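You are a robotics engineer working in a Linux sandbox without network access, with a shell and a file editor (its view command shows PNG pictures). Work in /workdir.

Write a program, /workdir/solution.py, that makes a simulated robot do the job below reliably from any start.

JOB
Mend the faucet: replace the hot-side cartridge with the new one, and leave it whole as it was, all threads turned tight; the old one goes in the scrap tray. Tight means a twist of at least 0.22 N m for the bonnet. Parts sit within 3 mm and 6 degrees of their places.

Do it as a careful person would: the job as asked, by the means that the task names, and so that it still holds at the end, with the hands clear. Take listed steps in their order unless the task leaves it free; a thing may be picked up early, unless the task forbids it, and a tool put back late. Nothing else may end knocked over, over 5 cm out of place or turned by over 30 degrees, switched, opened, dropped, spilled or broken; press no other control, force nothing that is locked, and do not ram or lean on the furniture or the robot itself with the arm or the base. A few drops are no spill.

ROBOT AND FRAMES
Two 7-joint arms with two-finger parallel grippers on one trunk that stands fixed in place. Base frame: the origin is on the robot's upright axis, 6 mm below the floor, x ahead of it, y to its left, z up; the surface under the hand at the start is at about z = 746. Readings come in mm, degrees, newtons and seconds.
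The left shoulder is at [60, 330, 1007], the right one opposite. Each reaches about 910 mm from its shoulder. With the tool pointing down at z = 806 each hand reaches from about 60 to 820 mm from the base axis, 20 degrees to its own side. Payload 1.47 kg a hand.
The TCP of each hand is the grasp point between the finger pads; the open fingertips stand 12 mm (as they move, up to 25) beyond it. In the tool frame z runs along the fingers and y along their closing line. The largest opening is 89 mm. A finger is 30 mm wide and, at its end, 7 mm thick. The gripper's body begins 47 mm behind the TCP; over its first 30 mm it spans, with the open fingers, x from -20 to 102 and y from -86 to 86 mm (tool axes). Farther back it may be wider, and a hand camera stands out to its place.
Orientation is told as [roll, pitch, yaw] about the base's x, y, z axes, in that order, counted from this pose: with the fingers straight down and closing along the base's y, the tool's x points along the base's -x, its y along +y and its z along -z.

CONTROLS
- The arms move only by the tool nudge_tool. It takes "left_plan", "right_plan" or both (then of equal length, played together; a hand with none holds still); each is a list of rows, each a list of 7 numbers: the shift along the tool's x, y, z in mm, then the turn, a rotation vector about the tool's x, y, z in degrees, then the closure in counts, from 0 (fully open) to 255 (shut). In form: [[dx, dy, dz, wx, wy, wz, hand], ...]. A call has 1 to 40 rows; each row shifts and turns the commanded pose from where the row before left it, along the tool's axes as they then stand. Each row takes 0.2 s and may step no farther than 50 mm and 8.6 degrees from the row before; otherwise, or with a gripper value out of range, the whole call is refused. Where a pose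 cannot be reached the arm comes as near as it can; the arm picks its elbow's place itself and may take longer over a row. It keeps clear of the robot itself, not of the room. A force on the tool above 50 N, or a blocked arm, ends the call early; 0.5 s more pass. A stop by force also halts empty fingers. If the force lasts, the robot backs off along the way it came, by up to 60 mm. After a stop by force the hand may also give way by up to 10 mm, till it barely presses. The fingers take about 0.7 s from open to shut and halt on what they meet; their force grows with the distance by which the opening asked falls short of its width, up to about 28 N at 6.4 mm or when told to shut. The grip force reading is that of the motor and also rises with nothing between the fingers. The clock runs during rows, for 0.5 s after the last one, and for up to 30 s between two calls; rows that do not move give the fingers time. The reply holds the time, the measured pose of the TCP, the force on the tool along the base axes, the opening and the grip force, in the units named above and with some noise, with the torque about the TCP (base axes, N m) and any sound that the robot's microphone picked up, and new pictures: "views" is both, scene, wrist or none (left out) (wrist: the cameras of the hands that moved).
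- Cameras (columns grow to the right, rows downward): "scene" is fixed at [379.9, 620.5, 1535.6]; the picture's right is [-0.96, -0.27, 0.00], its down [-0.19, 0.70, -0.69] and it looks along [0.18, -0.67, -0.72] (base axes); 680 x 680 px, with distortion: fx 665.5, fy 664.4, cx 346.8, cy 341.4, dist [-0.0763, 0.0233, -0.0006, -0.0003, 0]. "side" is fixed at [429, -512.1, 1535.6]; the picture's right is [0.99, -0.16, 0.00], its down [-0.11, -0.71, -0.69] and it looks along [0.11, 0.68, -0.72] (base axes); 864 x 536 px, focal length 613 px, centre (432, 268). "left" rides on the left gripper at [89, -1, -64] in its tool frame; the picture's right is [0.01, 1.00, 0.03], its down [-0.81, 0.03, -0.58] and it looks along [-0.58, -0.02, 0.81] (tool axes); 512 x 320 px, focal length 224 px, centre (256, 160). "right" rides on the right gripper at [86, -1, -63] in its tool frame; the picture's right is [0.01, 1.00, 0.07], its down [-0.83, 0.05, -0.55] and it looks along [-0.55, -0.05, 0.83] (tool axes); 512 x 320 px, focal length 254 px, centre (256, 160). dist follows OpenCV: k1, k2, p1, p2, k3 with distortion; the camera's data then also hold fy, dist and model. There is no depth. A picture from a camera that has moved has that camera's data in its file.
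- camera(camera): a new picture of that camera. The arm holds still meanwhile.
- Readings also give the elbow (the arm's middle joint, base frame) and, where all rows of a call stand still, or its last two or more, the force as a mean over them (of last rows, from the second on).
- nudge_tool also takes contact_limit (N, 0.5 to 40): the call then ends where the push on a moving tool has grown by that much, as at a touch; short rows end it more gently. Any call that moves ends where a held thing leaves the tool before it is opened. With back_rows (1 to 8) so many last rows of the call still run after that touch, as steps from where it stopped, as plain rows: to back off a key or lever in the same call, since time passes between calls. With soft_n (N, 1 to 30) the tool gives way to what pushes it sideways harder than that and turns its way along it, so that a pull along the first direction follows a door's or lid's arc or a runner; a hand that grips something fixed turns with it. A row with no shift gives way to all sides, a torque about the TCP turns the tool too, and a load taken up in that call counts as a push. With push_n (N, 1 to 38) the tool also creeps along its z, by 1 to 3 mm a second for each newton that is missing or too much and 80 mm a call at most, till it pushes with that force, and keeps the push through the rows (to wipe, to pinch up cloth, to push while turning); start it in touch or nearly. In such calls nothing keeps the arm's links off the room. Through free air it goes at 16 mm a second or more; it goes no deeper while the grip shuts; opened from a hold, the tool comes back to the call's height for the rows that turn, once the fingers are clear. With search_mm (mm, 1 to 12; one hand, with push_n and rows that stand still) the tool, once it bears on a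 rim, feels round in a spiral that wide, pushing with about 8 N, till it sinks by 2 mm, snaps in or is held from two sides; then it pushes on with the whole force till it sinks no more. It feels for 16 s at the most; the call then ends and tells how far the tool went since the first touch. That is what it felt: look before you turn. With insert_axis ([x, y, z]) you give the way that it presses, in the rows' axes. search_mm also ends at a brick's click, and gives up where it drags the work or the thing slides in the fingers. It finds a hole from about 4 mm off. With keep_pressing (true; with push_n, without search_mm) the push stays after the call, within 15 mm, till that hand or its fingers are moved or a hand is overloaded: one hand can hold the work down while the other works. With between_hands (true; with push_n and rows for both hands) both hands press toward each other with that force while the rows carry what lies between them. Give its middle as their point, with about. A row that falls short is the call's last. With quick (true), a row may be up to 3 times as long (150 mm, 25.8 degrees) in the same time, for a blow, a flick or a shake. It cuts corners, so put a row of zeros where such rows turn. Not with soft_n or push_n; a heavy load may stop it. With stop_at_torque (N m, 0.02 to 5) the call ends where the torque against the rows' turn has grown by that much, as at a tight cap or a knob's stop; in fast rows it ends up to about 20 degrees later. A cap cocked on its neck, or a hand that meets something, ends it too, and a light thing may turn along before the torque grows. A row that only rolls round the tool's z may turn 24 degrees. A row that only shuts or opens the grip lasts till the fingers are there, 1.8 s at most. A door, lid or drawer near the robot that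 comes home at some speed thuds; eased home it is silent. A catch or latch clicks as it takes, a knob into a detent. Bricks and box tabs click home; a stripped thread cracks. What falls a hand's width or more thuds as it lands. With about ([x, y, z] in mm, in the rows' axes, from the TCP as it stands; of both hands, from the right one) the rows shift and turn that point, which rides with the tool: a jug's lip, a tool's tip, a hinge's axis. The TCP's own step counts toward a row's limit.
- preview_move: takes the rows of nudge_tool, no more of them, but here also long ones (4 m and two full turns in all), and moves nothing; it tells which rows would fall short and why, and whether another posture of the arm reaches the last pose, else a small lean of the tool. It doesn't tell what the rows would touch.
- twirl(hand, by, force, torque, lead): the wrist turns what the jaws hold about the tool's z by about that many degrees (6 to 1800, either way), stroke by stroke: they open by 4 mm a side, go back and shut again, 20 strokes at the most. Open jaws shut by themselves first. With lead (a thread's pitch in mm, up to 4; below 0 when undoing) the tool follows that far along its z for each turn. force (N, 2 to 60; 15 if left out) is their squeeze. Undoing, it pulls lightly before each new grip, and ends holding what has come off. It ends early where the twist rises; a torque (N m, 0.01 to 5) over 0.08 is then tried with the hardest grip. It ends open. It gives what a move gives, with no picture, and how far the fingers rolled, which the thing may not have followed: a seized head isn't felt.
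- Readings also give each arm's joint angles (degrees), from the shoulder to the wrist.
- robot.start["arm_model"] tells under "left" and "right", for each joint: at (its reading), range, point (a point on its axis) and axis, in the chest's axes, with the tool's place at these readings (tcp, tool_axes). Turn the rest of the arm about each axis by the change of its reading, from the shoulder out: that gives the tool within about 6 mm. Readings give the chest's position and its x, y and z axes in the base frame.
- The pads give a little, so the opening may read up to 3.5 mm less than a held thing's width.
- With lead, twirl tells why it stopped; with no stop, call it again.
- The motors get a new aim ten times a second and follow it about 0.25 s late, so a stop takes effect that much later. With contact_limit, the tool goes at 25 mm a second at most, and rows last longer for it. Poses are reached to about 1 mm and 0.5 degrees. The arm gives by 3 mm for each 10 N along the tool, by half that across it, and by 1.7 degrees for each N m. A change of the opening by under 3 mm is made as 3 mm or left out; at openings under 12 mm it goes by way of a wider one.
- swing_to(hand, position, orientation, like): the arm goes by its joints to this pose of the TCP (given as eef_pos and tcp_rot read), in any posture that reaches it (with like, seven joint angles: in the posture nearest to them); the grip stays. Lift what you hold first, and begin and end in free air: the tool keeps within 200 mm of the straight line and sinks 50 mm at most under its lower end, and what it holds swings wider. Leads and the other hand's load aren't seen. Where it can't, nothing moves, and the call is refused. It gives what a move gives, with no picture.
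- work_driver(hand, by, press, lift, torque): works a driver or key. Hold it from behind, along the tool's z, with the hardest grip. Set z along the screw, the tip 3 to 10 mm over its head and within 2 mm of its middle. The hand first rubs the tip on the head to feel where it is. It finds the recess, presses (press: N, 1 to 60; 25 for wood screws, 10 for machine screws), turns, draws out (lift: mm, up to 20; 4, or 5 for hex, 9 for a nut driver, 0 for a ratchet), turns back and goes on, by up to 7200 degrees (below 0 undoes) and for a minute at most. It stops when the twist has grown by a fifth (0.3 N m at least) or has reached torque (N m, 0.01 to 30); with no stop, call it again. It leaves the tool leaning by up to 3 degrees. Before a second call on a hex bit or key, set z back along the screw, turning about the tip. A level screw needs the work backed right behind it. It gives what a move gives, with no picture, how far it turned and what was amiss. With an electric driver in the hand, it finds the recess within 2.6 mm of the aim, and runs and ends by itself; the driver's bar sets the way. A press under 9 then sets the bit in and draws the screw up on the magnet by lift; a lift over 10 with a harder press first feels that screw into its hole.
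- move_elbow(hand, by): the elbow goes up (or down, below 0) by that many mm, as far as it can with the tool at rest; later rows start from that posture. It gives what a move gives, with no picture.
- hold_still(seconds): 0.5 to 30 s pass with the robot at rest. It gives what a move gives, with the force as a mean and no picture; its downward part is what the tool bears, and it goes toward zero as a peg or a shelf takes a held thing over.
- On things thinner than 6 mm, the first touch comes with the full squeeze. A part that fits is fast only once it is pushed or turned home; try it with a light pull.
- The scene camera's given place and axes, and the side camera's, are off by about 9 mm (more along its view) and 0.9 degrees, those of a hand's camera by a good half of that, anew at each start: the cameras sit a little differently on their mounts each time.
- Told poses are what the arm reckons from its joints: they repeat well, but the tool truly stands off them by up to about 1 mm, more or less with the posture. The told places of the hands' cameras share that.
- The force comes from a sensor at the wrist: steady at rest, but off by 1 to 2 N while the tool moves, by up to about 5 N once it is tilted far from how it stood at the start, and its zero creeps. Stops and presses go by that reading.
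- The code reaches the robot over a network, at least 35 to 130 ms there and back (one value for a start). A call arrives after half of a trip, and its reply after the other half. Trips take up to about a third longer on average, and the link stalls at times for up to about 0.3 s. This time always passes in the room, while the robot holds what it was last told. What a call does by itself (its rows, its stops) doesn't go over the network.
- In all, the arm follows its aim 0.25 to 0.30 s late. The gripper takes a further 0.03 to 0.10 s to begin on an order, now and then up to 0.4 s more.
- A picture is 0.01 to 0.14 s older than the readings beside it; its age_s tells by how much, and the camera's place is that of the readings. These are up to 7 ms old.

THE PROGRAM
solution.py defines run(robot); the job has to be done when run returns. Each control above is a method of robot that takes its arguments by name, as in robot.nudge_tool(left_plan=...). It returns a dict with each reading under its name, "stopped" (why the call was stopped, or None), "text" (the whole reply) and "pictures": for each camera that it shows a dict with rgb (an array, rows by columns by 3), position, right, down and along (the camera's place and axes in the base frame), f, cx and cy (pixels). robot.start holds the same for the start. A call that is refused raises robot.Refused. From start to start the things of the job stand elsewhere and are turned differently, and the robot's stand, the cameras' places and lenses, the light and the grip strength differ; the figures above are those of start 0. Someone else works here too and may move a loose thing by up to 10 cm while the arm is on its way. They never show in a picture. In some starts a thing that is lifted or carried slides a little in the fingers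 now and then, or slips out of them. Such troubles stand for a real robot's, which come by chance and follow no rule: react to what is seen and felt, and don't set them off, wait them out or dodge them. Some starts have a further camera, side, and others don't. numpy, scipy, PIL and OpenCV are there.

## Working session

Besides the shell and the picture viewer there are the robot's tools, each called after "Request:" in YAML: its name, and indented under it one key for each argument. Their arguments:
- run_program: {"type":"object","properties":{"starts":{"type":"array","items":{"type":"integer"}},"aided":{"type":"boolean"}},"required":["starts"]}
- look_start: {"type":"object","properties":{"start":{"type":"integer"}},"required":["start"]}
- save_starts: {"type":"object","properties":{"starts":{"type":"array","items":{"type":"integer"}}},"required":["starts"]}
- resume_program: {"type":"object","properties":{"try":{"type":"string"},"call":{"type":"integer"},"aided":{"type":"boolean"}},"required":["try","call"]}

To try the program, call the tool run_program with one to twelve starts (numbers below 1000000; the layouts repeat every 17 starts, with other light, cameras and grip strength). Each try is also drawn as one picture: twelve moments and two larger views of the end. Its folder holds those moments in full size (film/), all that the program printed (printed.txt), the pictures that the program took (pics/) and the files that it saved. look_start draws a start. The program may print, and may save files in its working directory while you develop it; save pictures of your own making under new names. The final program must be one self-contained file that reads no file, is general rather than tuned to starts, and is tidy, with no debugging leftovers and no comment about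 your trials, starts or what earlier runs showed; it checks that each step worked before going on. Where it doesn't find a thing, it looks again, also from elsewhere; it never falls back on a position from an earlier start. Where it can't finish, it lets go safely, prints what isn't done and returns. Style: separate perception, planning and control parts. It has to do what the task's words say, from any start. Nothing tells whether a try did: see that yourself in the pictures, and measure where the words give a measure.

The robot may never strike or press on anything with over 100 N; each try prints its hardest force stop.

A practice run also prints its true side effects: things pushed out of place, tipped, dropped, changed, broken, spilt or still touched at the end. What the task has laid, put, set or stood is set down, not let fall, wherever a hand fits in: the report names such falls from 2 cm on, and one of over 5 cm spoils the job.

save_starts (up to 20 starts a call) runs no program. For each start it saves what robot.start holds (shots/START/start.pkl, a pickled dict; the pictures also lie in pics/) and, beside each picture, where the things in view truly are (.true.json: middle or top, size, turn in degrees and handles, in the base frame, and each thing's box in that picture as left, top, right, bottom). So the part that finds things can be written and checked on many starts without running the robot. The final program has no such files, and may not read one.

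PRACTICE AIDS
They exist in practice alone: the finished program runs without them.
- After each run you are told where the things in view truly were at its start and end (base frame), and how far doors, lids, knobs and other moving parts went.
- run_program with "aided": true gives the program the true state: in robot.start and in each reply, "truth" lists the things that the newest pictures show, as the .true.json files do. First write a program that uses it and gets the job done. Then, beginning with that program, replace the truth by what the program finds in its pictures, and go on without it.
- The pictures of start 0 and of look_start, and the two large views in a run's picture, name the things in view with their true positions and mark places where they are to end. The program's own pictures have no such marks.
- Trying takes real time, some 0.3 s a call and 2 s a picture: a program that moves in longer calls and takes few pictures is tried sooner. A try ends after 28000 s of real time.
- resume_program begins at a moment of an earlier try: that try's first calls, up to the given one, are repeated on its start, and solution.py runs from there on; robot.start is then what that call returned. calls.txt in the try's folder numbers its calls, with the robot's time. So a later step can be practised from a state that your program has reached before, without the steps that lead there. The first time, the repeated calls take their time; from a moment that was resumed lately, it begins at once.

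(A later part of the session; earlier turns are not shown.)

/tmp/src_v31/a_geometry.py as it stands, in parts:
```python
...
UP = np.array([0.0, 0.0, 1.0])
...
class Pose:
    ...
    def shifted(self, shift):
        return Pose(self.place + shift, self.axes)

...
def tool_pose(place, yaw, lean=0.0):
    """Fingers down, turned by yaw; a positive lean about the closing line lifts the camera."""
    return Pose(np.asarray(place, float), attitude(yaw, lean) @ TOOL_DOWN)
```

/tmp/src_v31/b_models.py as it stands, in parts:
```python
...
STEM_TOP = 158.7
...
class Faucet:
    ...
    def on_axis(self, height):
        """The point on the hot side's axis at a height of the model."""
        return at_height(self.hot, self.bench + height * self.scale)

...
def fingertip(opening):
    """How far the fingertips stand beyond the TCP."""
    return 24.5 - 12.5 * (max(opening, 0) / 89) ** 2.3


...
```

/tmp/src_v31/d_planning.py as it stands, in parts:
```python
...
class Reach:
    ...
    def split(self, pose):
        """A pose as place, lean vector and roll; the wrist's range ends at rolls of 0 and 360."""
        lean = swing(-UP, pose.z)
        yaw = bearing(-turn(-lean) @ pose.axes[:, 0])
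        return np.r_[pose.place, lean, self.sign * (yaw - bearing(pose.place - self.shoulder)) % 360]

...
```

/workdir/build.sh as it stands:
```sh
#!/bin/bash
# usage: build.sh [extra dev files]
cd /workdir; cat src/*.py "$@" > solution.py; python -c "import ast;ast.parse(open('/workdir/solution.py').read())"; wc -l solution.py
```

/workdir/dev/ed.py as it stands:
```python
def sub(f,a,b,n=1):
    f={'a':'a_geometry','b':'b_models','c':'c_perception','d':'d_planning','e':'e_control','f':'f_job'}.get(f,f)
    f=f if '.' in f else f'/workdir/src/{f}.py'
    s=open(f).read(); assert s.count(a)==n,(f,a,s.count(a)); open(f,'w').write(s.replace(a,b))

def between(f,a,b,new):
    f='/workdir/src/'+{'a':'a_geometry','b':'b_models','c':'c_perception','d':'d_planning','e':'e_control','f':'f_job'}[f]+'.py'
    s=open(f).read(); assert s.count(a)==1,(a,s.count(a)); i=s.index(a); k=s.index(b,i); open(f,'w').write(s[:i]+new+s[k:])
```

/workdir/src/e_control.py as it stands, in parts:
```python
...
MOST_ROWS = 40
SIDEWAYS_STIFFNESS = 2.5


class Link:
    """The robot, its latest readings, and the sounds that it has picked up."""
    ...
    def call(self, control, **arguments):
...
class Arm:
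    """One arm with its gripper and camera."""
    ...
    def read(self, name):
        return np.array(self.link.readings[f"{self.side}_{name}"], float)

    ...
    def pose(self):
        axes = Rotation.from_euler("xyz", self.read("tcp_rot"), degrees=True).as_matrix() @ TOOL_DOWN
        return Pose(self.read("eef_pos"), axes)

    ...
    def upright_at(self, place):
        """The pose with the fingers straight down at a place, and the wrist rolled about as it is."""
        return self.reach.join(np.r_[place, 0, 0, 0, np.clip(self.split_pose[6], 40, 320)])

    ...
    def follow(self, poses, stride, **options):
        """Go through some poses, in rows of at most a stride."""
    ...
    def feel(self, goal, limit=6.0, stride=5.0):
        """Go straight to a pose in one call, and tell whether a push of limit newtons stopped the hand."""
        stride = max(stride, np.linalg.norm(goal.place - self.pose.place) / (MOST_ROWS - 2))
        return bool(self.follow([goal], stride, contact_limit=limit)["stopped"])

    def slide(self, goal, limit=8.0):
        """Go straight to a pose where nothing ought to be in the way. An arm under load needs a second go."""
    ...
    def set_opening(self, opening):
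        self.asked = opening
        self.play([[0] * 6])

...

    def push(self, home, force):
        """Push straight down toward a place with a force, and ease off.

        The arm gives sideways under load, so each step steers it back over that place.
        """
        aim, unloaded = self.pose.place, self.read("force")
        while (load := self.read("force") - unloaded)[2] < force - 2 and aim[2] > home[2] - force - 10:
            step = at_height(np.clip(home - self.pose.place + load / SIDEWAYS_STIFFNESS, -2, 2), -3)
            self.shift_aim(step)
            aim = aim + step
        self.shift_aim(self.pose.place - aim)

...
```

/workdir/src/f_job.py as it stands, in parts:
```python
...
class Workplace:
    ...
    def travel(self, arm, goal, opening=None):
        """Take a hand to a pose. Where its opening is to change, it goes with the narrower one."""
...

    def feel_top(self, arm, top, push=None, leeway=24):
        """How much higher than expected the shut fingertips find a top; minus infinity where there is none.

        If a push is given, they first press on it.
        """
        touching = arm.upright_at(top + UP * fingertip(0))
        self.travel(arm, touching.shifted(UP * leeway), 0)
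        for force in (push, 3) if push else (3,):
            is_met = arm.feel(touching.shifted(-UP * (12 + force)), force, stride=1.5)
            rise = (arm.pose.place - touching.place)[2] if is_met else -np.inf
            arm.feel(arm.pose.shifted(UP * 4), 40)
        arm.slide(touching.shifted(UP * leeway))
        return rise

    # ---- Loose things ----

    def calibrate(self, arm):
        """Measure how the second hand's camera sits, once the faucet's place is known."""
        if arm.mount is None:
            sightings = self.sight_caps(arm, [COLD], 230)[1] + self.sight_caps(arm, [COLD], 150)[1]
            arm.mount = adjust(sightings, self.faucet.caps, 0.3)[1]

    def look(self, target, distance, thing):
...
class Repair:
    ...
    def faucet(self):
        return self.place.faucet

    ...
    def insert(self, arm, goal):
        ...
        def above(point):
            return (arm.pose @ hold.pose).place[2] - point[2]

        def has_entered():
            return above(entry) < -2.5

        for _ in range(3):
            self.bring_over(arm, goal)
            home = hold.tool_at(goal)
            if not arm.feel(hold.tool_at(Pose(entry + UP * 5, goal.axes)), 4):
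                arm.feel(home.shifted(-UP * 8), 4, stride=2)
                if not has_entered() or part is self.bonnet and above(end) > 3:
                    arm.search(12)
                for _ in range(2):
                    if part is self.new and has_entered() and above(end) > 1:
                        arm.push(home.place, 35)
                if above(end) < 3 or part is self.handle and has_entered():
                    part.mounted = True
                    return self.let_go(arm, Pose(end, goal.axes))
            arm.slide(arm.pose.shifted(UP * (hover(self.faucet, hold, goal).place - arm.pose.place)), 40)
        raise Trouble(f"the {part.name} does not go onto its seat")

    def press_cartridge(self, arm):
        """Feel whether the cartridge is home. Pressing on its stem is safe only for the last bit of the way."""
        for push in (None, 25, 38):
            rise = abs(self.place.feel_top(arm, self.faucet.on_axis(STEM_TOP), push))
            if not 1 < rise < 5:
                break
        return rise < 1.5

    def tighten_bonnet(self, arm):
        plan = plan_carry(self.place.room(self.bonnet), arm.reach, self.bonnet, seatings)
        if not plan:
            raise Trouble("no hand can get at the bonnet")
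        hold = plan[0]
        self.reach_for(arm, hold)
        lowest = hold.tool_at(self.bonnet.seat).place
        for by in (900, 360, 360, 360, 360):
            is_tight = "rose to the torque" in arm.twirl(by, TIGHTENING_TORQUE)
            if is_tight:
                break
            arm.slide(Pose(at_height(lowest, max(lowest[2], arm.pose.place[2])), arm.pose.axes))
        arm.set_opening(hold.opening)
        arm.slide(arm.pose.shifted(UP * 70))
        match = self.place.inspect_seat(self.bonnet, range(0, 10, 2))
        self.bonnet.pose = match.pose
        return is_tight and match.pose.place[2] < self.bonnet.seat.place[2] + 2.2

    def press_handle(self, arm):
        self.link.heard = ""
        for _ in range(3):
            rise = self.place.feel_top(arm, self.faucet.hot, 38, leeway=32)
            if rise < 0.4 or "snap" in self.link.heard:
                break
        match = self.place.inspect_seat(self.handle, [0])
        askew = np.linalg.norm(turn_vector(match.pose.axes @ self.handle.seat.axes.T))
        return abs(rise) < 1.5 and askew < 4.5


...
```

```bash
cd /workdir && cat > /tmp/e.py <<'EOF'
exec(open('dev/ed.py').read())
between('f','''    def feel_top(self''','''    # ---- Loose things''','''    def feel_top(self, arm, top, press=False, leeway=24):
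        """How much higher than expected the shut fingertips find a top, after pressing it down if asked to.

        It is minus infinity where they find none.
        """
        touching = arm.upright_at(top + UP * fingertip(0))
        self.travel(arm, touching.shifted(UP * leeway), 0)
        is_met = arm.feel(touching.shifted(-UP * 15), 3, stride=1.5)
        if is_met and press:
            arm.push(touching.place)
        rise = (arm.pose.place - touching.place)[2] if is_met else -np.inf
        arm.feel(arm.pose.shifted(UP * 4), 40)
        arm.slide(touching.shifted(UP * leeway))
        return rise

''')
sub('f','''                for _ in range(2):
                    if part is self.new and has_entered() and above(end) > 1:
                        arm.push(home.place, 35)
''','''                if part is self.new and has_entered():
                    arm.push(home.place)
''')
between('f','''    def press_cartridge(self''','''    def tighten_bonnet''','''    def press_cartridge(self, arm):
        """Feel whether the cartridge is home. Pressing on its stem is safe only for the last bit of the way."""
        top = self.faucet.on_axis(STEM_TOP)
        rise = self.place.feel_top(arm, top)
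        if 1 < rise < 5:
            rise = self.place.feel_top(arm, top, press=True)
        return abs(rise) < 1.5

''')
sub('f','self.place.feel_top(arm, self.faucet.hot, 38, leeway=32)','self.place.feel_top(arm, self.faucet.hot, press=True, leeway=32)')
sub('e','''    def push(self, home, force):
        """Push straight down toward a place with a force, and ease off.
''','''    def push(self, home):
        """Push firmly and straight down toward a place, and ease off.
''')
sub('e','''< force - 2 and aim[2] > home[2] - force - 10:''','''< FIRM_PUSH and aim[2] > home[2] - 55:''')
sub('e','SIDEWAYS_STIFFNESS = 2.5\n','FIRM_PUSH = 37.0\nSIDEWAYS_STIFFNESS = 2.5\n')
EOF
python /tmp/e.py
cat > dev/x_resume.py <<'EOF'

def run(robot):
    np.set_printoptions(suppress=True, precision=1)
    link = Link(robot); arm = Arm(link, 'left'); arm.asked = 44
    c = tool_pose([703.7, 164.5, 941], 88.8)
    def tilt():
        return [(t['centre'][2]-912,t['tilt'],t['yaw']) for t in link.call('camera', camera='left')['truth'] if t['name'] == 'hot cross handle']
    def back(p):
        arm.feel(arm.pose.shifted(UP * (965 - arm.pose.place[2])), 40)
        arm.feel(p); arm.feel(p)
    for off in ((0, 0), (1, 0), (0, -1), (-1, 0.7), (0, 1), (-1, -1), (1, 1)):
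        p = c.shifted([*off, 0]); back(p)
        a = arm.follow([p.shifted(-UP * 24)], 2, contact_limit=4); t0 = tilt()
        if t0[0][0] < 4: print(off, 'free'); continue
        arm.set_opening(84); t1 = tilt()
        arm.slide(arm.pose.shifted(UP * 45)); arm.set_opening(0); arm.slide(c.shifted(UP * 40))
        o = []
        for i in range(2):
            link.heard = ''
            arm.feel(c.shifted(-UP * 5), 3, stride=1.5); arm.push(c.place + UP * 10); t = tilt(); o.append((t, round(arm.pose.place[2],1), link.heard.strip()[:5]))
            arm.slide(c.shifted(UP * 36), 40)
            if t[0][0] < 1: break
        print(off, t0, 'released', t1, 'pressed', *o)
        arm.set_opening(84); arm.feel(c.shifted(UP * (t[0][0] - 19))); arm.set_opening(44)
EOF
./build.sh dev/x_resume.py
```

```text
1902 solution.py
```

Request:
resume_program:
  try: "034_start1008"
  call: 156
  aided: true

```text
start 1008: the program ran to its end; ended at 1068 s after 337 calls; force stops 0; side effects: tap handle hot is still touched; picture: runs/047_start1008/film.png
truly, at the start (base frame, mm): new cartridge middle [685.0, 257.0, 784.0], turned -17.0 degrees; bonnet middle [704.0, 165.0, 875.0], turned -90.0 degrees; hot cross handle middle [704.0, 165.0, 912.0], turned -90.0 degrees; bonnet middle [703.0, -43.0, 875.0], turned -90.0 degrees; cold cross handle middle [703.0, -43.0, 912.0], turned -90.0 degrees; scrap dish top [597.0, -191.0, 754.0], turned -76.0 degrees; scrap tray middle [597.0, -191.0, 761.0], turned -76.0 degrees
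truly, at the end (base frame, mm): bonnet middle [704.0, 165.0, 875.0], turned -83.0 degrees; hot cross handle middle [704.0, 165.0, 913.0], turned -89.0 degrees; bonnet middle [703.0, -43.0, 875.0], turned -90.0 degrees; cold cross handle middle [703.0, -43.0, 912.0], turned -90.0 degrees; hot-side cartridge middle [600.0, -192.0, 789.0], turned -121.0 degrees; scrap dish top [597.0, -191.0, 754.0], turned -76.0 degrees; faucet leaflet middle [907.0, 100.0, 883.0], turned -73.0 degrees; scrap tray middle [597.0, -191.0, 761.0], turned -76.0 degrees
(0, 0) [(13.0, 0, -91.0)] released [(13.0, 0, -91.0)] pressed ([(1.0, 0, -91.0)], np.float64(952.5), '') ([(1.0, 0, -91.0)], np.float64(952.6), '')
(1, 0) [(14.0, 2, -91.0)] released [(11.0, 2, -91.0)] pressed ([(1.0, 0, -91.0)], np.float64(952.7), '') ([(1.0, 0, -91.0)], np.float64(952.8), '')
(0, -1) [(15.0, 3, -90.0)] released [(3.0, 2, -89.0)] pressed ([(1.0, 0, -90.0)], np.float64(952.6), '') ([(1.0, 0, -90.0)], np.float64(952.5), '')
(-1, 0.7) [(6.0, 3, -89.0)] released [(6.0, 3, -89.0)] pressed ([(1.0, 0, -89.0)], np.float64(952.6), '') ([(1.0, 0, -89.0)], np.float64(952.3), '')
(0, 1) [(13.0, 2, -89.0)] released [(13.0, 2, -89.0)] pressed ([(1.0, 0, -89.0)], np.float64(952.5), '') ([(1.0, 0, -89.0)], np.float64(952.6), '')
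(-1, -1) [(13.0, 3, -89.0)] released [(13.0, 3, -89.0)] pressed ([(1.0, 0, -89.0)], np.float64(952.5), '') ([(1.0, 0, -89.0)], np.float64(952.6), '')
(1, 1) [(15.0, 3, -89.0)] released [(12.0, 1, -89.0)] pressed ([(1.0, 0, -89.0)], np.float64(952.5), '') ([(1.0, 0, -89.0)], np.float64(952.7), '')
```

```bash
cd /workdir && grep -A1 "press_handle>feel_top>feel" runs/034_start1008/log.txt | cut -c1-200; for d in runs/03[049]_* runs/042_*; do echo -n "${d#runs/}:$(grep -c 'press_handle.*snap' $d/log.txt)/$(grep -c 'snap' $d/log.txt) "; done; echo; grep -h "heard" runs/03[49]_*/log.txt runs/042_*/log.txt | sed 's/^#[0-9]* t[0-9]* //; s/ .*heard:/ /; s/stops so.*//; s/TOUCH.*//' | cut -c1-70 | sort | uniq -c
```

```text
#230 t798 press_handle>feel_top>feel left_p=40 contac=38 [703.1 163.6 951.6] [-0.7  0.1 88.6] F [-1.1  0.   3.1] Mz 0.01 w 0.0 j16,-71 heard: snap TOUCH 38 
      T ('hot c', [704, 165, 912], -91, 0)
#231 t800 press_handle>feel_top>feel left_p=2 contac=40 [703.1 163.7 954.6] [-0.2  0.  88.6] F [ 0.4 -0.1  0.1] Mz 0.01 w 0.0 j16,-71
#232 t801 press_handle>feel_top>feel left_p=13 contac=3 [703.2 163.5 951.6] [-0.2  0.  88.6] F [-0.1  0.1  1. ] Mz 0.0 w 0.0 j16,-71 TOUCH 5 (
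#233 t802 press_handle>feel_top>feel left_p=2 contac=40 [702.8 163.5 955.7] [-0.2  0.  88.6] F [ 0.3 -0.1  0.2] Mz 0.0 w 0.0 j16,-71
#234 t804 feel_top>slide>feel left_p=6 contac=8.0 [703.5 163.5 975.4] [-0.2  0.  88.6] F [ 0.1 -0.1  0.5] Mz 0.0 w 0.0 j16,-72
030_start1:1/1 030_start12:0/1 030_start15:1/2 030_start16:5/5 030_start5:1/1 030_start6:0/1 034_start1003:1/1 034_start1004:0/0 034_start1005:0/0 034_start1006:1/1 034_start1007:1/1 034_start1008:1/1 034_start16:1/1 034_start6:1/2 039_start1004:1/1 039_start1005:1/1 039_start1006:1/1 039_start1008:1/1 039_start1009:2/2 039_start1010:1/1 039_start1011:1/2 039_start1012:1/1 042_start1013:0/1 042_start1014:1/2 042_start1015:1/1 042_start1016:1/1 042_start1017:1/1 042_start1018:1/1 042_start1019:1/2 042_start1020:1/2 042_start1021:1/2 042_start1022:1/1 042_start1023:1/1 042_start1024:1/2 
      1 bring_over>travel>sweep  thud stopped in row 15 (left hand): the held 
      2 bring_over>travel>sweep  thud stopped in row 5 (left hand): the held t
      2 bring_over>travel>sweep  thud stopped in row 6 (left hand): the held t
      1 bring_over>travel>sweep  thud stopped in row 8 (left hand): the held t
     26 pick>slide>feel  pop
      1 press_handle>feel_top>feel  pop 
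      3 press_handle>feel_top>feel  snap
     23 press_handle>feel_top>feel  snap 
      8 spot_faucet>rest_arms>sweep  snap
```

```bash
cd /workdir && cp dev/x_resume.py /tmp/x_catch.py; cat > dev/x_resume.py <<'EOF'

def run(robot):
    np.set_printoptions(suppress=True, precision=1)
    link = Link(robot); arm = Arm(link, 'left'); arm.asked = 0
    c = tool_pose([703.7, 164.0, 941], 89.1)
    def tr():
        return [(t['centre'],t['tilt']) for t in link.call('camera', camera='left')['truth'] if t['name'] in ('hot cross handle','new cartridge')]
    sa = arm.shift_aim
    def w(s):
        sa(s); print(arm.pose.place, arm.read('force'), link.heard.strip()[:5])
    arm.shift_aim = w
    arm.feel(c.shifted(-UP * 5), 3, stride=1.5); print(arm.pose.place, tr())
    arm.push(c.place + UP * 10); print(tr())
EOF
./build.sh dev/x_resume.py; grep -B3 -A1 "press_handle.*\(snap\|pop\)" runs/039_start1009/log.txt runs/030_start16/log.txt -h | cut -c1-170 | grep "feel_top>feel.*=38\| T " | head -24
```

```text
1891 solution.py
#148 t536 press_handle>feel_top>feel left_p=40 contac=38 [677.2  47.5 947.4] [-0.4 -0.2 83. ] F [-1.7  0.9  1.8] Mz 0.0 w 0.0 j16,-67 heard: snap TOUCH 40 
      T ('hot c', [677, 47, 908], -97, 1)
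      T ('hot c', [677, 47, 908], -97, 0)
      T ('hot c', [660, 184, 904], -93, 1)
      T ('hot c', [660, 183, 928], -93, 1)
#308 t944 press_handle>feel_top>feel left_p=40 contac=38 [659.9 185.7 938. ] [ 0.1  0.  87.3] F [-3.9  2.1  1.5] Mz -0.03 w 24.4 j16,-74 heard: snap TOUCH 35 
      T ('hot c', [660, 184, 902], -93, 0)
      T ('hot c', [660, 184, 929], -93, 0)
#315 t959 press_handle>feel_top>feel left_p=40 contac=38 [659.8 185.7 937.9] [-0.2  0.1 87.3] F [-1.5  1.2  0.7] Mz 0.01 w 24.4 j16,-74 heard: snap TOUCH 36 
      T ('hot c', [660, 184, 902], -93, 0)
      T ('hot c', [659, 184, 929], -93, 1)
#322 t974 press_handle>feel_top>feel left_p=40 contac=38 [659.7 185.6 937.7] [ 0.1 -0.1 87.4] F [-3.2  2.   1.4] Mz 0.01 w 24.4 j16,-73 heard: snap TOUCH 36 
      T ('hot c', [660, 184, 902], -93, 0)
      T ('hot c', [659, 183, 929], -93, 0)
#329 t990 press_handle>feel_top>feel left_p=40 contac=38 [659.7 185.4 937.8] [ 0.  -0.1 87.4] F [-3.9  2.1  1. ] Mz 0.0 w 24.4 j16,-73 heard: snap TOUCH 36 
      T ('hot c', [660, 184, 902], -93, 0)
      T ('hot c', [660, 184, 929], -93, 0)
#336 t1005 press_handle>feel_top>feel left_p=40 contac=38 [659.7 185.6 937.8] [-0.1  0.  87.3] F [-2.4  2.3  1.4] Mz -0.01 w 24.4 j16,-73 heard: snap TOUCH 36 
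      T ('hot c', [660, 184, 902], -93, 0)
```

Request:
resume_program:
  try: "039_start1008"
  call: 163
  aided: true

```text
start 1008: the program ran to its end; ended at 627 s after 16 calls; force stops 0; side effects: tap handle hot is still touched; picture: runs/048_start1008/film.png
truly, at the start (base frame, mm): new cartridge middle [685.0, 257.0, 784.0], turned -17.0 degrees; bonnet middle [704.0, 165.0, 875.0], turned -90.0 degrees; hot cross handle middle [704.0, 165.0, 912.0], turned -90.0 degrees; bonnet middle [703.0, -43.0, 875.0], turned -90.0 degrees; cold cross handle middle [703.0, -43.0, 912.0], turned -90.0 degrees; scrap dish top [597.0, -191.0, 754.0], turned -76.0 degrees; scrap tray middle [597.0, -191.0, 761.0], turned -76.0 degrees
truly, at the end (base frame, mm): new cartridge middle [705.0, 165.0, 879.0], turned -16.0 degrees; bonnet middle [704.0, 165.0, 875.0], turned -84.0 degrees; hot cross handle middle [704.0, 165.0, 912.0], turned -90.0 degrees; bonnet middle [703.0, -43.0, 875.0], turned -90.0 degrees; cold cross handle middle [703.0, -43.0, 912.0], turned -90.0 degrees; hot-side cartridge middle [599.0, -194.0, 789.0], turned -120.0 degrees; scrap dish top [597.0, -191.0, 754.0], turned -76.0 degrees; faucet leaflet middle [907.0, 100.0, 883.0], turned -73.0 degrees; scrap tray middle [597.0, -191.0, 761.0], turned -76.0 degrees
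[703.3 163.4 952.9] [([705.0, 165.0, 879.0], 0), ([704.0, 164.0, 913.0], 0)]
[703.5 163.4 952.8] [-0.9 -0.5  3.8] 
[703.6 163.5 952.8] [-2.8  0.2  7.6] 
[703.3 163.7 952.7] [ 0.1 -0.5 10.6] 
[703.4 163.6 952.7] [-3.2  0.  14.5] 
[703.3 163.6 952.6] [-2.4 -0.2 17.5] 
[703.1 163.7 952.6] [-1.7 -0.1 20.2] 
[703.1 163.6 952.6] [-3.   0.3 23.7] 
[703.  163.7 952.5] [-2.3  0.2 27. ] 
[702.5 163.5 951.7] [-4.7 -0.5 30. ] snap
[702.3 163.5 951.6] [-3.1 -0.7 33. ] snap
[702.3 163.5 951.6] [-7.2  0.4 37. ] snap
[702.1 163.5 951.5] [-4.4 -0.3 39.2] snap
[703.  163.3 951.7] [0.3 0.3 2.4] snap
[([705.0, 165.0, 879.0], 0), ([704.0, 165.0, 912.0], 0)]
```

```bash
cd /workdir && sed -n '/^#15[0-9] /,/^#231 /p' runs/034_start1008/log.txt | grep "insert\|search\|  T \|TROUBLE\|grip" | sed 's/left_p=//; s/ Mz.*w / w/; s/ j[-0-9,]*//; s/the left tool went since the first touch//' | cut -c1-190 | grep -v "^      T ('hot c', \[[0-9]*, [0-9]*, [78]" | head -90; grep "new c" runs/034_start1008/log.txt | tail -4 | cut -c1-120
```

```text
#151 t594 pick>grip>set_opening 1 [504.3 299.9 774.2] [  0.   -0.1 100.2] F [0.1 0.  0.5] w58.8
      T ('hot c', [704, 164, 957], -91, 0)
#156 t603 fit>insert>feel 6 contac=4 [704.4 164.2 944.1] [-0.2  0.1 88.8] F [ 0.6  0.  -0.9] w58.8
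      T ('hot c', [705, 165, 934], -91, 1)
#157 t605 fit>insert>feel 17 contac=4 [704.3 163.3 935.5] [-0.3 -0.4 88.7] F [ 0.7 -0.1 -0.8] w58.8 TOUCH 7 (
      T ('hot c', [705, 164, 925], -91, 1)
#158 t613 fit>insert>search 10 push_n=12 search=3 [702.8 162.9 932.5] [-2.3 -0.5 88.7] F [0.4 0.3 0.4] wthe measured one
      T ('hot c', [704, 164, 922], -91, 3)
#159 t614 insert>search>feel 10 contac=2 [702.8 162.9 932.5] [-2.3 -0.5 88.7] F [0.6 0.2 0.5] w58.8 TOUCH 3 (
#160 t617 insert>slide>feel 8 contac=40 [702.9 162.3 966.3] [-2.3 -0.5 88.7] F [ 0.4  0.2 -0.8] w58.8
      T ('hot c', [704, 163, 956], -91, 3)
      T ('hot c', [705, 164, 957], -91, 1)
      T ('hot c', [705, 164, 957], -91, 0)
#163 t620 fit>insert>feel 6 contac=4 [703.7 164.4 943.1] [-0.1 -0.1 88.7] F [ 0.4  0.1 -1. ] w58.8
      T ('hot c', [704, 165, 933], -91, 0)
#164 t622 fit>insert>feel 16 contac=4 [704.3 164.  935.5] [-0.1 -0.1 88.7] F [ 0.6 -0.2  0.5] w58.8 TOUCH 8 (
      T ('hot c', [705, 165, 925], -91, 1)
#165 t630 fit>insert>search 10 push_n=12 search=3 [703.  164.  933.3] [-1.9  0.1 88.9] F [0.8 0.  0.8] wthe measured one
      T ('hot c', [704, 165, 923], -91, 2)
#166 t631 insert>search>feel 10 contac=2 [703.  164.  933.3] [-1.9  0.1 88.9] F [0.9 0.1 0.5] w58.8 TOUCH 3 (
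#167 t633 insert>slide>feel 8 contac=40 [703.7 163.6 966.1] [-1.9  0.1 88.9] F [ 0.5  0.2 -0.8] w58.8
      T ('hot c', [705, 165, 956], -91, 2)
      T ('hot c', [704, 164, 957], -91, 1)
      T ('hot c', [704, 165, 957], -91, 1)
#170 t636 fit>insert>feel 6 contac=4 [703.4 163.9 943.1] [-0.1 -0.4 88.9] F [ 0.4  0.2 -0.8] w58.8
      T ('hot c', [704, 165, 933], -91, 0)
#171 t639 fit>insert>feel 16 contac=4 [704.1 164.3 929.2] [ 0.1  0.1 88.4] F [0.3 0.1 0.4] w58.8 TOUCH 10 
      T ('hot c', [704, 165, 919], -91, 1)
#172 t646 fit>insert>search 10 push_n=12 search=3 [703.7 164.3 929. ] [-0.6  0.2 87.9] F [0.  0.3 1.4] wthe measured one
      T ('hot c', [704, 165, 919], -92, 1)
#173 t648 insert>search>feel 10 contac=2 [703.7 164.3 929. ] [-0.6  0.2 87.9] F [0.4 0.1 0.7] w58.8 TOUCH 3 (
#174 t650 insert>slide>feel 9 contac=40 [703.1 164.4 966.7] [-0.7  0.2 87.9] F [ 0.4  0.  -0.9] w59.2
      T ('hot c', [704, 165, 955], -92, 3)
TROUBLE the handle does not go onto its seat
      T ('hot c', [704, 165, 960], -92, 3)
#185 t670 pick>grip>set_opening 1 [583.5 299.2 773.1] [ -0.2   0.  100.5] F [ 0.8 -0.1  0.5] w58.8
      T ('hot c', [704, 164, 957], -91, 0)
      T ('hot c', [705, 164, 957], -91, 0)
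#190 t678 fit>insert>feel 6 contac=4 [702.7 163.6 941.8] [-0.3 -0.2 89.6] F [ 0.4 -0.1 -0.7] w58.8
      T ('hot c', [703, 165, 932], -90, 0)
#191 t680 fit>insert>feel 16 contac=4 [703.1 163.7 934.9] [-0.3 -0.2 89.6] F [ 0.5 -0.1  0.7] w58.8 TOUCH 7 (
      T ('hot c', [704, 165, 925], -90, 0)
#192 t697 fit>insert>search 10 push_n=12 search=3 [702.8 164.3 930.6] [-1.7  0.5 89.3] F [ 1.4 -0.2  0.6] wthe measured one
      T ('hot c', [704, 165, 921], -91, 2)
#193 t698 insert>search>feel 10 contac=2 [702.8 164.3 930.6] [-1.7  0.5 89.3] F [0.8 0.  1. ] w58.8 TOUCH 4 (
#194 t701 insert>slide>feel 9 contac=40 [702.1 164.7 965.5] [-1.7  0.5 89.3] F [ 0.2 -0.1 -0.4] w58.8
      T ('hot c', [703, 166, 956], -91, 2)
      T ('hot c', [704, 164, 957], -91, 1)
#197 t704 fit>insert>feel 6 contac=4 [703.3 163.6 941.7] [-0.3  0.  89.3] F [ 0.5  0.  -0.4] w58.8
      T ('hot c', [704, 165, 932], -91, 1)
#198 t707 fit>insert>feel 16 contac=4 [703.3 163.4 934.7] [-0.3  0.  89.3] F [0.4 0.  0.6] w58.8 TOUCH 7 (
      T ('hot c', [704, 164, 925], -91, 1)
#199 t724 fit>insert>search 10 push_n=12 search=3 [704.2 164.8 929.2] [ 0.2  0.2 89.5] F [-12.6   3.   10.3] w58.8 : [1.3, 1.5, -5.4]
      T ('hot c', [705, 165, 920], -90, 6)
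#200 t725 insert>search>feel 10 contac=2 [704.2 164.7 929.2] [ 0.2  0.2 89.5] F [0.5 0.  0.6] w58.8 TOUCH 3 (
#201 t728 insert>slide>feel 9 contac=40 [705.5 165.1 965.9] [ 0.2  0.2 89.5] F [ 0.4  0.  -0.6] w58.8
      T ('hot c', [706, 165, 957], -90, 6)
      T ('hot c', [703, 164, 956], -90, 5)
#204 t731 fit>insert>feel 6 contac=4 [703.8 164.2 942.7] [-0.2  0.3 89.5] F [ 0.4 -0.3 -0.6] w58.8
      T ('hot c', [704, 164, 934], -90, 6)
#205 t733 fit>insert>feel 17 contac=4 [703.8 164.7 933.5] [-0.2  0.2 89.5] F [0.7 0.5 0.7] w58.8 TOUCH 8 (
      T ('hot c', [704, 165, 925], -90, 6)
#206 t745 fit>insert>search 10 push_n=12 search=3 [703.5 164.7 928.5] [-1.3 -0.1 87.9] F [0.3 0.6 0.8] wthe measured one
      T ('hot c', [704, 165, 920], -92, 6)
#207 t747 insert>search>feel 10 contac=2 [703.5 164.7 928.5] [-1.4 -0.1 87.9] F [0.8 0.2 0.8] w58.8 TOUCH 3 (
#208 t749 insert>slide>feel 9 contac=40 [703.5 164.2 965.5] [-1.3 -0.1 87.9] F [ 0.5 -0.2 -0.6] w58.8
      T ('hot c', [704, 164, 957], -92, 6)
TROUBLE the handle does not go onto its seat
      T ('hot c', [704, 165, 963], -92, 6)
#219 t771 pick>grip>set_opening 1 [502.3 298.5 773.7] [  0.    0.1 100. ] F [ 0.3 -0.1  0.5] w58.8
      T ('hot c', [703, 166, 956], -91, 0)
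      T ('hot c', [704, 166, 957], -91, 0)
#224 t780 fit>insert>feel 6 contac=4 [704.  164.2 943.4] [-0.1  0.3 88.4] F [ 0.3 -0.1 -0.5] w58.8
      T ('hot c', [705, 165, 933], -91, 0)
#225 t784 fit>insert>feel 17 contac=4 [703.7 164.2 923.3] [-0.1  0.2 88.4] F [0.2 0.  0.1] w58.8 TOUCH 13 
      T ('hot c', [704, 165, 913], -91, 0)
      T ('hot c', [704, 165, 912], -91, 0)
      T ('new c', [704, 164, 879], -17, 0)
      T ('new c', [705, 164, 880], -16, 2)
      T ('new c', [705, 164, 880], -16, 1) ('bonne', [705, 164, 905], 88, 0)
      T ('new c', [704, 165, 879], -17, 0) ('bonne', [704, 165, 875], -83, 0)
```

```bash
cd /workdir && cat > dev/x_resume.py <<'EOF'

def run(robot):
    np.set_printoptions(suppress=True, precision=1)
    link = Link(robot); arm = Arm(link, 'left'); arm.asked = 44
    c = tool_pose([703.7, 164.2, 941], 88.8)
    def tilt():
        return [(t['centre'],t['tilt'],t['yaw']) for t in link.call('camera', camera='left')['truth'] if t['name'] in ('hot cross handle', 'new cartridge')]
    arm.feel(c.shifted(-UP * 24), 4, 2); print(tilt())
    def press(cont=False):
        arm.set_opening(84); arm.slide(arm.pose.shifted(UP * 45)); arm.set_opening(0); arm.slide(c.shifted(UP * 36))
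        link.heard = ''
        if cont: arm.feel(c.shifted(-UP * 40), 40, stride=1.5)
        else: arm.feel(c.shifted(-UP * 5), 3, stride=1.5); arm.push(c.place + UP * 10)
        print(round(arm.pose.place[2],1), link.heard.strip()[:5], tilt())
        arm.slide(c.shifted(UP * 36), 40)
        return 'snap' in link.heard
    press(); press(True)
    yaw = 88.8
    for i in range(6):
        arm.set_opening(84); arm.feel(tool_pose([703.7, 164.2, 923.5], yaw)); arm.set_opening(44)
        yaw += 4
        r = arm.follow([tool_pose([703.7, 164.2, 923.5], yaw)], 2); print('M', r['left_moment'], end=' ')
        if press(True): break
EOF
./build.sh dev/x_resume.py; for d in runs/0{29,30,34,39,42}_*; do c=$(grep -o "('new c', [^)]*)" $d/log.txt | tail -1 | sed 's/.*\], //; s/,.*//'); awk '/STEP press the handle/{f=1} f' $d/log.txt | grep -A1 "insert>feel.*TOUCH" | grep -o "('hot c', [^)]*)" | sed 's/.*, \([0-9]*\)\], /\1 /; s/,.*//' | head -1 | while read z y; do z0=$(grep -o "('hot c', [^)]*)" $d/log.txt | head -1 | sed 's/.*, \([0-9]*\)\], .*/\1/'); echo "$(( (y-c+720)%90 )) $((z-z0)) ${d#runs/}"; done; done | sort -n | tr '\n' '|'
```

```text
1901 solution.py
0 1 042_start1019|0 14 042_start1023|0 3 039_start1006|1 1 034_start1006|7 14 034_start16|11 1 042_start1016|13 1 039_start1012|16 1 029_start15|16 1 039_start1008|16 13 034_start1008|17 1 030_start5|18 1 029_start11|18 1 029_start7|23 1 030_start15|23 1 042_start1018|25 2 039_start1011|26 1 029_start5|36 1 034_start1007|36 1 042_start1014|37 1 029_start4|38 1 042_start1022|44 1 029_start8|44 14 042_start1015|45 1 030_start12|48 1 034_start6|48 13 039_start1005|50 1 042_start1024|51 13 039_start1009|73 1 039_start1010|74 1 029_start13|74 2 042_start1021|78 2 039_start1004|79 1 029_start0|79 1 030_start1|79 13 042_start1017|79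 14 042_start1020|79 15 034_start1003|89 2 030_start16|
```

Request:
resume_program:
  try: "034_start1008"
  call: 156
  aided: true

```text
start 1008: the program ran to its end; ended at 789 s after 99 calls; force stops 0; side effects: none; picture: runs/049_start1008/film.png
truly, at the start (base frame, mm): new cartridge middle [685.0, 257.0, 784.0], turned -17.0 degrees; bonnet middle [704.0, 165.0, 875.0], turned -90.0 degrees; hot cross handle middle [704.0, 165.0, 912.0], turned -90.0 degrees; bonnet middle [703.0, -43.0, 875.0], turned -90.0 degrees; cold cross handle middle [703.0, -43.0, 912.0], turned -90.0 degrees; scrap dish top [597.0, -191.0, 754.0], turned -76.0 degrees; scrap tray middle [597.0, -191.0, 761.0], turned -76.0 degrees
truly, at the end (base frame, mm): bonnet middle [704.0, 165.0, 875.0], turned -83.0 degrees; hot cross handle middle [705.0, 164.0, 913.0], turned -68.0 degrees; bonnet middle [703.0, -43.0, 875.0], turned -90.0 degrees; cold cross handle middle [703.0, -43.0, 912.0], turned -90.0 degrees; hot-side cartridge middle [600.0, -192.0, 789.0], turned -121.0 degrees; scrap dish top [597.0, -191.0, 754.0], turned -76.0 degrees; faucet leaflet middle [907.0, 100.0, 883.0], turned -73.0 degrees; scrap tray middle [597.0, -191.0, 761.0], turned -76.0 degrees
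[([704.0, 165.0, 879.0], 0, -17.0), ([705.0, 165.0, 925.0], 1, -91.0)]
952.5  [([704.0, 165.0, 879.0], 0, -17.0), ([705.0, 165.0, 913.0], 0, -91.0)]
952.8  [([704.0, 165.0, 879.0], 0, -17.0), ([705.0, 165.0, 913.0], 0, -91.0)]
M [0.04, -0.09, -0.03] 952.6  [([704.0, 165.0, 879.0], 0, -17.0), ([705.0, 164.0, 913.0], 0, -87.0)]
M [0.02, 0.0, -0.04] 952.6  [([704.0, 165.0, 879.0], 0, -17.0), ([705.0, 164.0, 913.0], 0, -83.0)]
M [0.0, -0.02, -0.04] 952.8  [([704.0, 165.0, 879.0], 0, -17.0), ([705.0, 164.0, 913.0], 0, -79.0)]
M [0.0, 0.09, -0.01] 952.6  [([704.0, 165.0, 879.0], 0, -17.0), ([705.0, 164.0, 913.0], 0, -75.0)]
M [0.04, 0.08, -0.05] 952.9  [([704.0, 165.0, 879.0], 0, -17.0), ([705.0, 164.0, 913.0], 0, -72.0)]
M [0.04, -0.01, -0.01] 952.8  [([704.0, 165.0, 879.0], 0, -17.0), ([705.0, 164.0, 913.0], 0, -68.0)]
```

```bash
cd /workdir && cat > dev/x_resume.py <<'EOF'

def run(robot):
    np.set_printoptions(suppress=True, precision=1)
    link = Link(robot); arm = Arm(link, 'left'); arm.asked = 44
    c = tool_pose([703.7, 164.2, 943], 88.6)
    def back(p):
        arm.feel(arm.pose.shifted(UP * (955 - arm.pose.place[2])), 40)
        arm.feel(p); arm.feel(p)
    for off in ((0, 0), (0,0), (1, 0), (0, -1), (-1, 0), (0, 1), (-1, -1), (1, 1), (1,-1), (-1,1), (0,0), (0,0)):
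        p = c.shifted([*off, 0]); back(p)
        a = arm.follow([p.shifted(-UP * 28)], 2, contact_limit=4)
        print(off, arm.pose.place - c.place + UP * 19.7, arm.read('tcp_rot'), end=' | ')
EOF
./build.sh dev/x_resume.py
```

```text
1890 solution.py
```

Request:
resume_program:
  try: "034_start1008"
  call: 224
  aided: true

```text
start 1008: the program ran to its end; ended at 858 s after 48 calls; force stops 0; side effects: tap handle hot is still touched; picture: runs/050_start1008/film.png
truly, at the start (base frame, mm): new cartridge middle [685.0, 257.0, 784.0], turned -17.0 degrees; bonnet middle [704.0, 165.0, 875.0], turned -90.0 degrees; hot cross handle middle [704.0, 165.0, 912.0], turned -90.0 degrees; bonnet middle [703.0, -43.0, 875.0], turned -90.0 degrees; cold cross handle middle [703.0, -43.0, 912.0], turned -90.0 degrees; scrap dish top [597.0, -191.0, 754.0], turned -76.0 degrees; scrap tray middle [597.0, -191.0, 761.0], turned -76.0 degrees
truly, at the end (base frame, mm): new cartridge middle [704.0, 165.0, 879.0], turned -17.0 degrees; bonnet middle [704.0, 165.0, 875.0], turned -83.0 degrees; hot cross handle middle [704.0, 164.0, 923.0], turned -91.0 degrees; bonnet middle [703.0, -43.0, 875.0], turned -90.0 degrees; cold cross handle middle [703.0, -43.0, 912.0], turned -90.0 degrees; hot-side cartridge middle [600.0, -192.0, 789.0], turned -121.0 degrees; scrap dish top [597.0, -191.0, 754.0], turned -76.0 degrees; faucet leaflet middle [907.0, 100.0, 883.0], turned -73.0 degrees; scrap tray middle [597.0, -191.0, 761.0], turned -76.0 degrees
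(0, 0) [-0.4 -0.3 10.5] [ 0.1 -0.2 88.4] | (0, 0) [ 0.4 -0.4  0.3] [ 0.3 -0.2 88.4] | (1, 0) [ 0.7 -0.5 12.2] [ 0.2 -0.2 88.4] | (0, -1) [ 0.3 -0.9 12.2] [ 0.   0.3 88.5] | (-1, 0) [-0.7 -0.1 10.6] [ 0.2  0.2 88.5] | (0, 1) [-0.3  0.4 12.4] [ 0.  -0.3 88.5] | (-1, -1) [-0.3 -0.6 12.1] [ 0.1  0.2 88.5] | (1, 1) [ 0.5  0.2 12.5] [ 0.2 -0.2 88.5] | (1, -1) [ 0.3 -1.2 11.6] [ 0.3 -0.3 89. ] | (-1, 1) [-0.7  0.3 11.9] [-0.2 -0.2 88.8] | (0, 0) [ 0.4  0.1 13.2] [ 0.1 -0.2 88.7] | (0, 0) [ 0.  -0.1 10.8] [ 0.  -0.1 88.7] |
```

```bash
cd /workdir && cat > dev/x_resume.py <<'EOF'

def run(robot):
    np.set_printoptions(suppress=True, precision=1)
    link = Link(robot); arm = Arm(link, 'left'); arm.asked = 44
    c = tool_pose([703.7, 164.2, 943], 88.8)
    def tilt():
        return [(t['centre'][2]-912,t['tilt'],t['yaw']) for t in link.call('camera', camera='left')['truth'] if t['name'] == 'hot cross handle'][0]
    def back(p):
        arm.feel(arm.pose.shifted(UP * (975 - arm.pose.place[2])), 40)
        arm.feel(p); arm.feel(p)
    for off in ((1, 0), (0, 0), (0, -1), (-1, 0.7), (0.4, -0.4), (-1, -1), (0.4, -0.4)):
        link.heard = ''
        p = c.shifted([*off, 0]); back(p)
        a = arm.follow([p.shifted(-UP * 28)], 2, contact_limit=4); t0 = tilt()
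        arm.set_opening(84)
        arm.slide(arm.pose.shifted(UP * 45)); arm.set_opening(0); arm.slide(c.shifted(UP * 38))
        arm.feel(c.shifted(-UP * 5), 3, stride=1.5); arm.push(c.place + UP * 8); t = tilt()
        print(off, t0, 'pressed', t, round(arm.pose.place[2],1), link.heard.split())
        arm.slide(c.shifted(UP * 36), 40)
        arm.set_opening(84); arm.feel(c.shifted(UP * (t[0] - 21))); arm.set_opening(44)
EOF
./build.sh dev/x_resume.py
```

```text
1898 solution.py
```

Request:
resume_program:
  try: "034_start1008"
  call: 224
  aided: true

```text
start 1008: the program ran to its end; ended at 1104 s after 223 calls; force stops 0; side effects: tap handle hot is still touched; picture: runs/051_start1008/film.png
truly, at the start (base frame, mm): new cartridge middle [685.0, 257.0, 784.0], turned -17.0 degrees; bonnet middle [704.0, 165.0, 875.0], turned -90.0 degrees; hot cross handle middle [704.0, 165.0, 912.0], turned -90.0 degrees; bonnet middle [703.0, -43.0, 875.0], turned -90.0 degrees; cold cross handle middle [703.0, -43.0, 912.0], turned -90.0 degrees; scrap dish top [597.0, -191.0, 754.0], turned -76.0 degrees; scrap tray middle [597.0, -191.0, 761.0], turned -76.0 degrees
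truly, at the end (base frame, mm): bonnet middle [704.0, 165.0, 875.0], turned -83.0 degrees; hot cross handle middle [704.0, 164.0, 913.0], turned -90.0 degrees; bonnet middle [703.0, -43.0, 875.0], turned -90.0 degrees; cold cross handle middle [703.0, -43.0, 912.0], turned -90.0 degrees; hot-side cartridge middle [600.0, -192.0, 789.0], turned -121.0 degrees; scrap dish top [597.0, -191.0, 754.0], turned -76.0 degrees; faucet leaflet middle [907.0, 100.0, 883.0], turned -73.0 degrees; scrap tray middle [597.0, -191.0, 761.0], turned -76.0 degrees
(1, 0) (13.0, 1, -91.0) pressed (1.0, 0, -91.0) 952.7 []
(0, 0) (13.0, 3, -91.0) pressed (1.0, 0, -91.0) 952.5 []
(0, -1) (15.0, 2, -91.0) pressed (1.0, 0, -91.0) 952.6 []
(-1, 0.7) (13.0, 2, -91.0) pressed (1.0, 0, -90.0) 952.7 []
(0.4, -0.4) (13.0, 2, -91.0) pressed (1.0, 0, -90.0) 952.9 []
(-1, -1) (13.0, 2, -90.0) pressed (1.0, 0, -90.0) 952.6 []
(0.4, -0.4) (14.0, 3, -90.0) pressed (1.0, 0, -90.0) 952.5 []
```

Request:
resume_program:
  try: "039_start1008"
  call: 158
  aided: true

```text
start 1008: the program ran to its end; ended at 948 s after 196 calls; force stops 0; side effects: tap hot is still touched; picture: runs/052_start1008/film.png
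truly, at the start (base frame, mm): new cartridge middle [685.0, 257.0, 784.0], turned -17.0 degrees; bonnet middle [704.0, 165.0, 875.0], turned -90.0 degrees; hot cross handle middle [704.0, 165.0, 912.0], turned -90.0 degrees; bonnet middle [703.0, -43.0, 875.0], turned -90.0 degrees; cold cross handle middle [703.0, -43.0, 912.0], turned -90.0 degrees; scrap dish top [597.0, -191.0, 754.0], turned -76.0 degrees; scrap tray middle [597.0, -191.0, 761.0], turned -76.0 degrees
truly, at the end (base frame, mm): new cartridge middle [705.0, 165.0, 879.0], turned -16.0 degrees; bonnet middle [704.0, 165.0, 875.0], turned -84.0 degrees; hot cross handle middle [359.0, 1.0, 767.0], turned 77.0 degrees; bonnet middle [703.0, -43.0, 875.0], turned -90.0 degrees; cold cross handle middle [703.0, -43.0, 912.0], turned -90.0 degrees; hot-side cartridge middle [599.0, -194.0, 789.0], turned -120.0 degrees; scrap dish top [597.0, -191.0, 754.0], turned -76.0 degrees; faucet leaflet middle [907.0, 100.0, 883.0], turned -73.0 degrees; scrap tray middle [597.0, -191.0, 761.0], turned -76.0 degrees
(1, 0) (2.0, 1, -91.0) pressed (0.0, 0, -91.0) 951.6 ['snap']
(0, 0) (2.0, 1, -91.0) pressed (0.0, 0, -91.0) 951.8 ['pop', 'snap']
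(0, -1) (16.0, 1, -91.0) pressed (-145.0, 52, 77.0) 939.4 ['pop', 'thud']
(-1, 0.7) (-145.0, 52, 77.0) pressed (-145.0, 52, 77.0) 939.0 []
(0.4, -0.4) (-145.0, 52, 77.0) pressed (-145.0, 52, 77.0) 939.4 []
(-1, -1) (-145.0, 52, 77.0) pressed (-145.0, 52, 77.0) 939.3 []
(0.4, -0.4) (-145.0, 52, 77.0) pressed (-145.0, 52, 77.0) 939.1 []
```

```bash
cd /workdir && for r in 034_start1008 039_start1008; do echo == $r; awk '/STEP seat the new/{f=1} /STEP press the handle/{f=0} f' runs/$r/log.txt | grep "insert>\|feel_top>feel.*TOUCH\|TROUBLE\|  T .*\[70\|search\|twirl" | sed 's/left_p=//; s/ Mz.*w / w/; s/ j[-0-9,]*//; s/lead=.*torque=0.4//' | cut -c1-210; done; awk '/STEP press the handle/{f=1} f' runs/042_start1017/log.txt | grep -A1 "insert>" | sed 's/left_p=//; s/ Mz.*w / w/; s/ j[-0-9,]*//' | cut -c1-250
```

```text
== 034_start1008
      T ('new c', [704, 164, 930], -17, 0)
#105 t390 fit>insert>feel 6 contac=4 [703.1 162.4 940.5] [  0.1  -0.1 -89.8] F [ 0.1  0.1 -0.8] w8.0
      T ('new c', [704, 164, 909], -17, 0)
#106 t394 fit>insert>feel 20 contac=4 [703.6 162.3 911.4] [  0.1  -0.1 -89.8] F [0.4 0.2 0.5] w8.0 TOUCH 18 
      T ('new c', [704, 164, 879], -17, 0)
#111 t405 press_cartridge>feel_top>feel 28 contac=3 [703.8 163.5 938.9] [ -0.4   0.  -89.8] F [0.6 0.1 0.9] w0.0 TOUCH 21 
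      T ('new c', [704, 165, 879], -17, 0)
      T ('new c', [704, 164, 879], -17, 0)
#115 t417 press_cartridge>feel_top>feel 40 contac=25 [704.4 163.4 939.3] [  0.8   0.2 -89.8] F [0.1 0.1 2.4] w0.0 TOUCH 32 
      T ('new c', [705, 164, 880], -16, 2)
#117 t420 press_cartridge>feel_top>feel 13 contac=3 [703.1 163.9 939.3] [  0.2  -0.1 -89.8] F [0.1 0.  0.5] w0.0 TOUCH 6 (
      T ('bonne', [704, 165, 959], 88, 0)
#129 t447 fit>insert>feel 6 contac=4 [702.8 163.7 944.9] [ -0.2   0.  105.3] F [ 0.3  0.1 -1.3] w42.8
      T ('bonne', [703, 164, 937], 89, 0)
#130 t451 fit>insert>feel 37 contac=4 [704.3 163.4 913. ] [  0.1   0.4 104.8] F [ 0.8 -0.1 -1.3] w42.8 TOUCH 19 
      T ('new c', [705, 164, 880], -16, 1) ('bonne', [705, 164, 905], 88, 0)
#131 t462 fit>insert>search 10 push_n=12 search=3 [703.7 163.6 889. ] [  0.2   0.5 104. ] F [0.  0.7 0.7] wthe measured one
      T ('bonne', [704, 165, 882], 89, 0)
#132 t463 insert>search>feel 10 contac=2 [703.7 163.6 889. ] [  0.2   0.5 104. ] F [-0.1  0.4  0.1] w42.5 TOUCH 3 (
#137 t534 fit>tighten_bonnet>twirl by=900  [703.7 163.4 885.5] [ 0.2 -0.4 73.7] F [0.4 0.3 0. ] w64.0 fingers rolled: 900.0 strokes: 6
      T ('bonne', [704, 165, 877], -91, 0)
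#139 t572 fit>tighten_bonnet>twirl by=360  [703.4 163.4 884.2] [ -0.2  -0.3 140.9] F [0.4 0.1 0. ] w64.0 fingers rolled: 309.0 strokes: 4 stopped: the twist at the wrist rose to the torque asked for
      T ('new c', [704, 165, 879], -17, 0) ('bonne', [704, 165, 875], -83, 0)
== 039_start1008
      T ('new c', [704, 165, 930], -17, 0)
#106 t394 fit>insert>feel 6 contac=4 [704.1 164.4 940.6] [  0.   -0.3 -89.8] F [ 0.1 -0.1 -0.5] w8.0
      T ('new c', [705, 165, 909], -17, 0)
#107 t396 fit>insert>feel 20 contac=4 [704.1 164.1 931.9] [  0.   -0.3 -89.8] F [0.  0.  0.3] w8.0 TOUCH 7 (
      T ('new c', [705, 165, 900], -17, 0)
#108 t403 insert>push>feel 38 contac=35 [704.5 162.5 907.4] [ -0.2  -0.4 -90. ] F [-0.7 -1.2  0.8] w8.0 TOUCH 30 
      T ('new c', [705, 164, 880], -16, 2)
#109 t404 insert>push>feel 2 contac=10 [703.9 163.1 907.4] [  0.3  -0.8 -90.1] F [ 4.5 -4.6 -1.5] w8.0
      T ('new c', [705, 164, 880], -16, 1)
#115 t416 press_cartridge>feel_top>feel 28 contac=3 [703.5 163.8 938.9] [  0.    0.  -90.1] F [0.1 0.2 0.5] w0.0 TOUCH 20 
#119 t428 press_cartridge>feel_top>feel 40 contac=25 [704.4 163.4 939. ] [  0.4   0.  -90.1] F [0.6 0.3 1.7] w0.0 TOUCH 31 
#121 t430 press_cartridge>feel_top>feel 13 contac=3 [703.1 163.1 939.1] [ -0.1   0.1 -90.1] F [-0.1  0.1  0.4] w0.0 TOUCH 5 (
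      T ('bonne', [704, 165, 960], 89, 0)
#133 t454 fit>insert>feel 6 contac=4 [703.4 162.7 945.8] [   0.1    0.  -105.2] F [ 0.1  0.1 -1.7] w42.5
      T ('bonne', [704, 165, 937], 89, 0)
#134 t461 fit>insert>feel 37 contac=4 [703.4 162.7 890.5] [  -0.4    0.  -105.2] F [0.2 0.2 0.1] w42.5 TOUCH 31 
      T ('new c', [705, 165, 880], -16, 1) ('bonne', [704, 165, 882], 89, 0)
#139 t528 fit>tighten_bonnet>twirl by=900  [703.7 163.6 884. ] [ 0.3 -0.4 74.2] F [ 0.5 -0.1  0.2] w64.0 fingers rolled: 900.0 strokes: 6
      T ('bonne', [704, 165, 877], -91, 0)
#141 t566 fit>tighten_bonnet>twirl by=360  [703.8 162.9 882.9] [ -0.3  -0.8 139.9] F [0.2 0.3 0.1] w64.0 fingers rolled: 309.0 strokes: 4 stopped: the twist at the wrist rose to the torque asked for
      T ('new c', [705, 165, 879], -16, 0) ('bonne', [704, 165, 875], -84, 0)
#143 t523 fit>insert>feel 6 contac=4 [678.   71.9 928.4] [-0.1  0.4 88.6] F [-0.4 -0.3 -0.2] w58.0
      T ('hot c', [678, 72, 918], -92, 0)
#144 t525 fit>insert>feel 16 contac=4 [677.9  71.5 920.3] [ 0.   0.3 88.6] F [-0.5 -0.8 -0.5] w58.0 TOUCH 7 (
      T ('hot c', [678, 71, 910], -92, 0)
```

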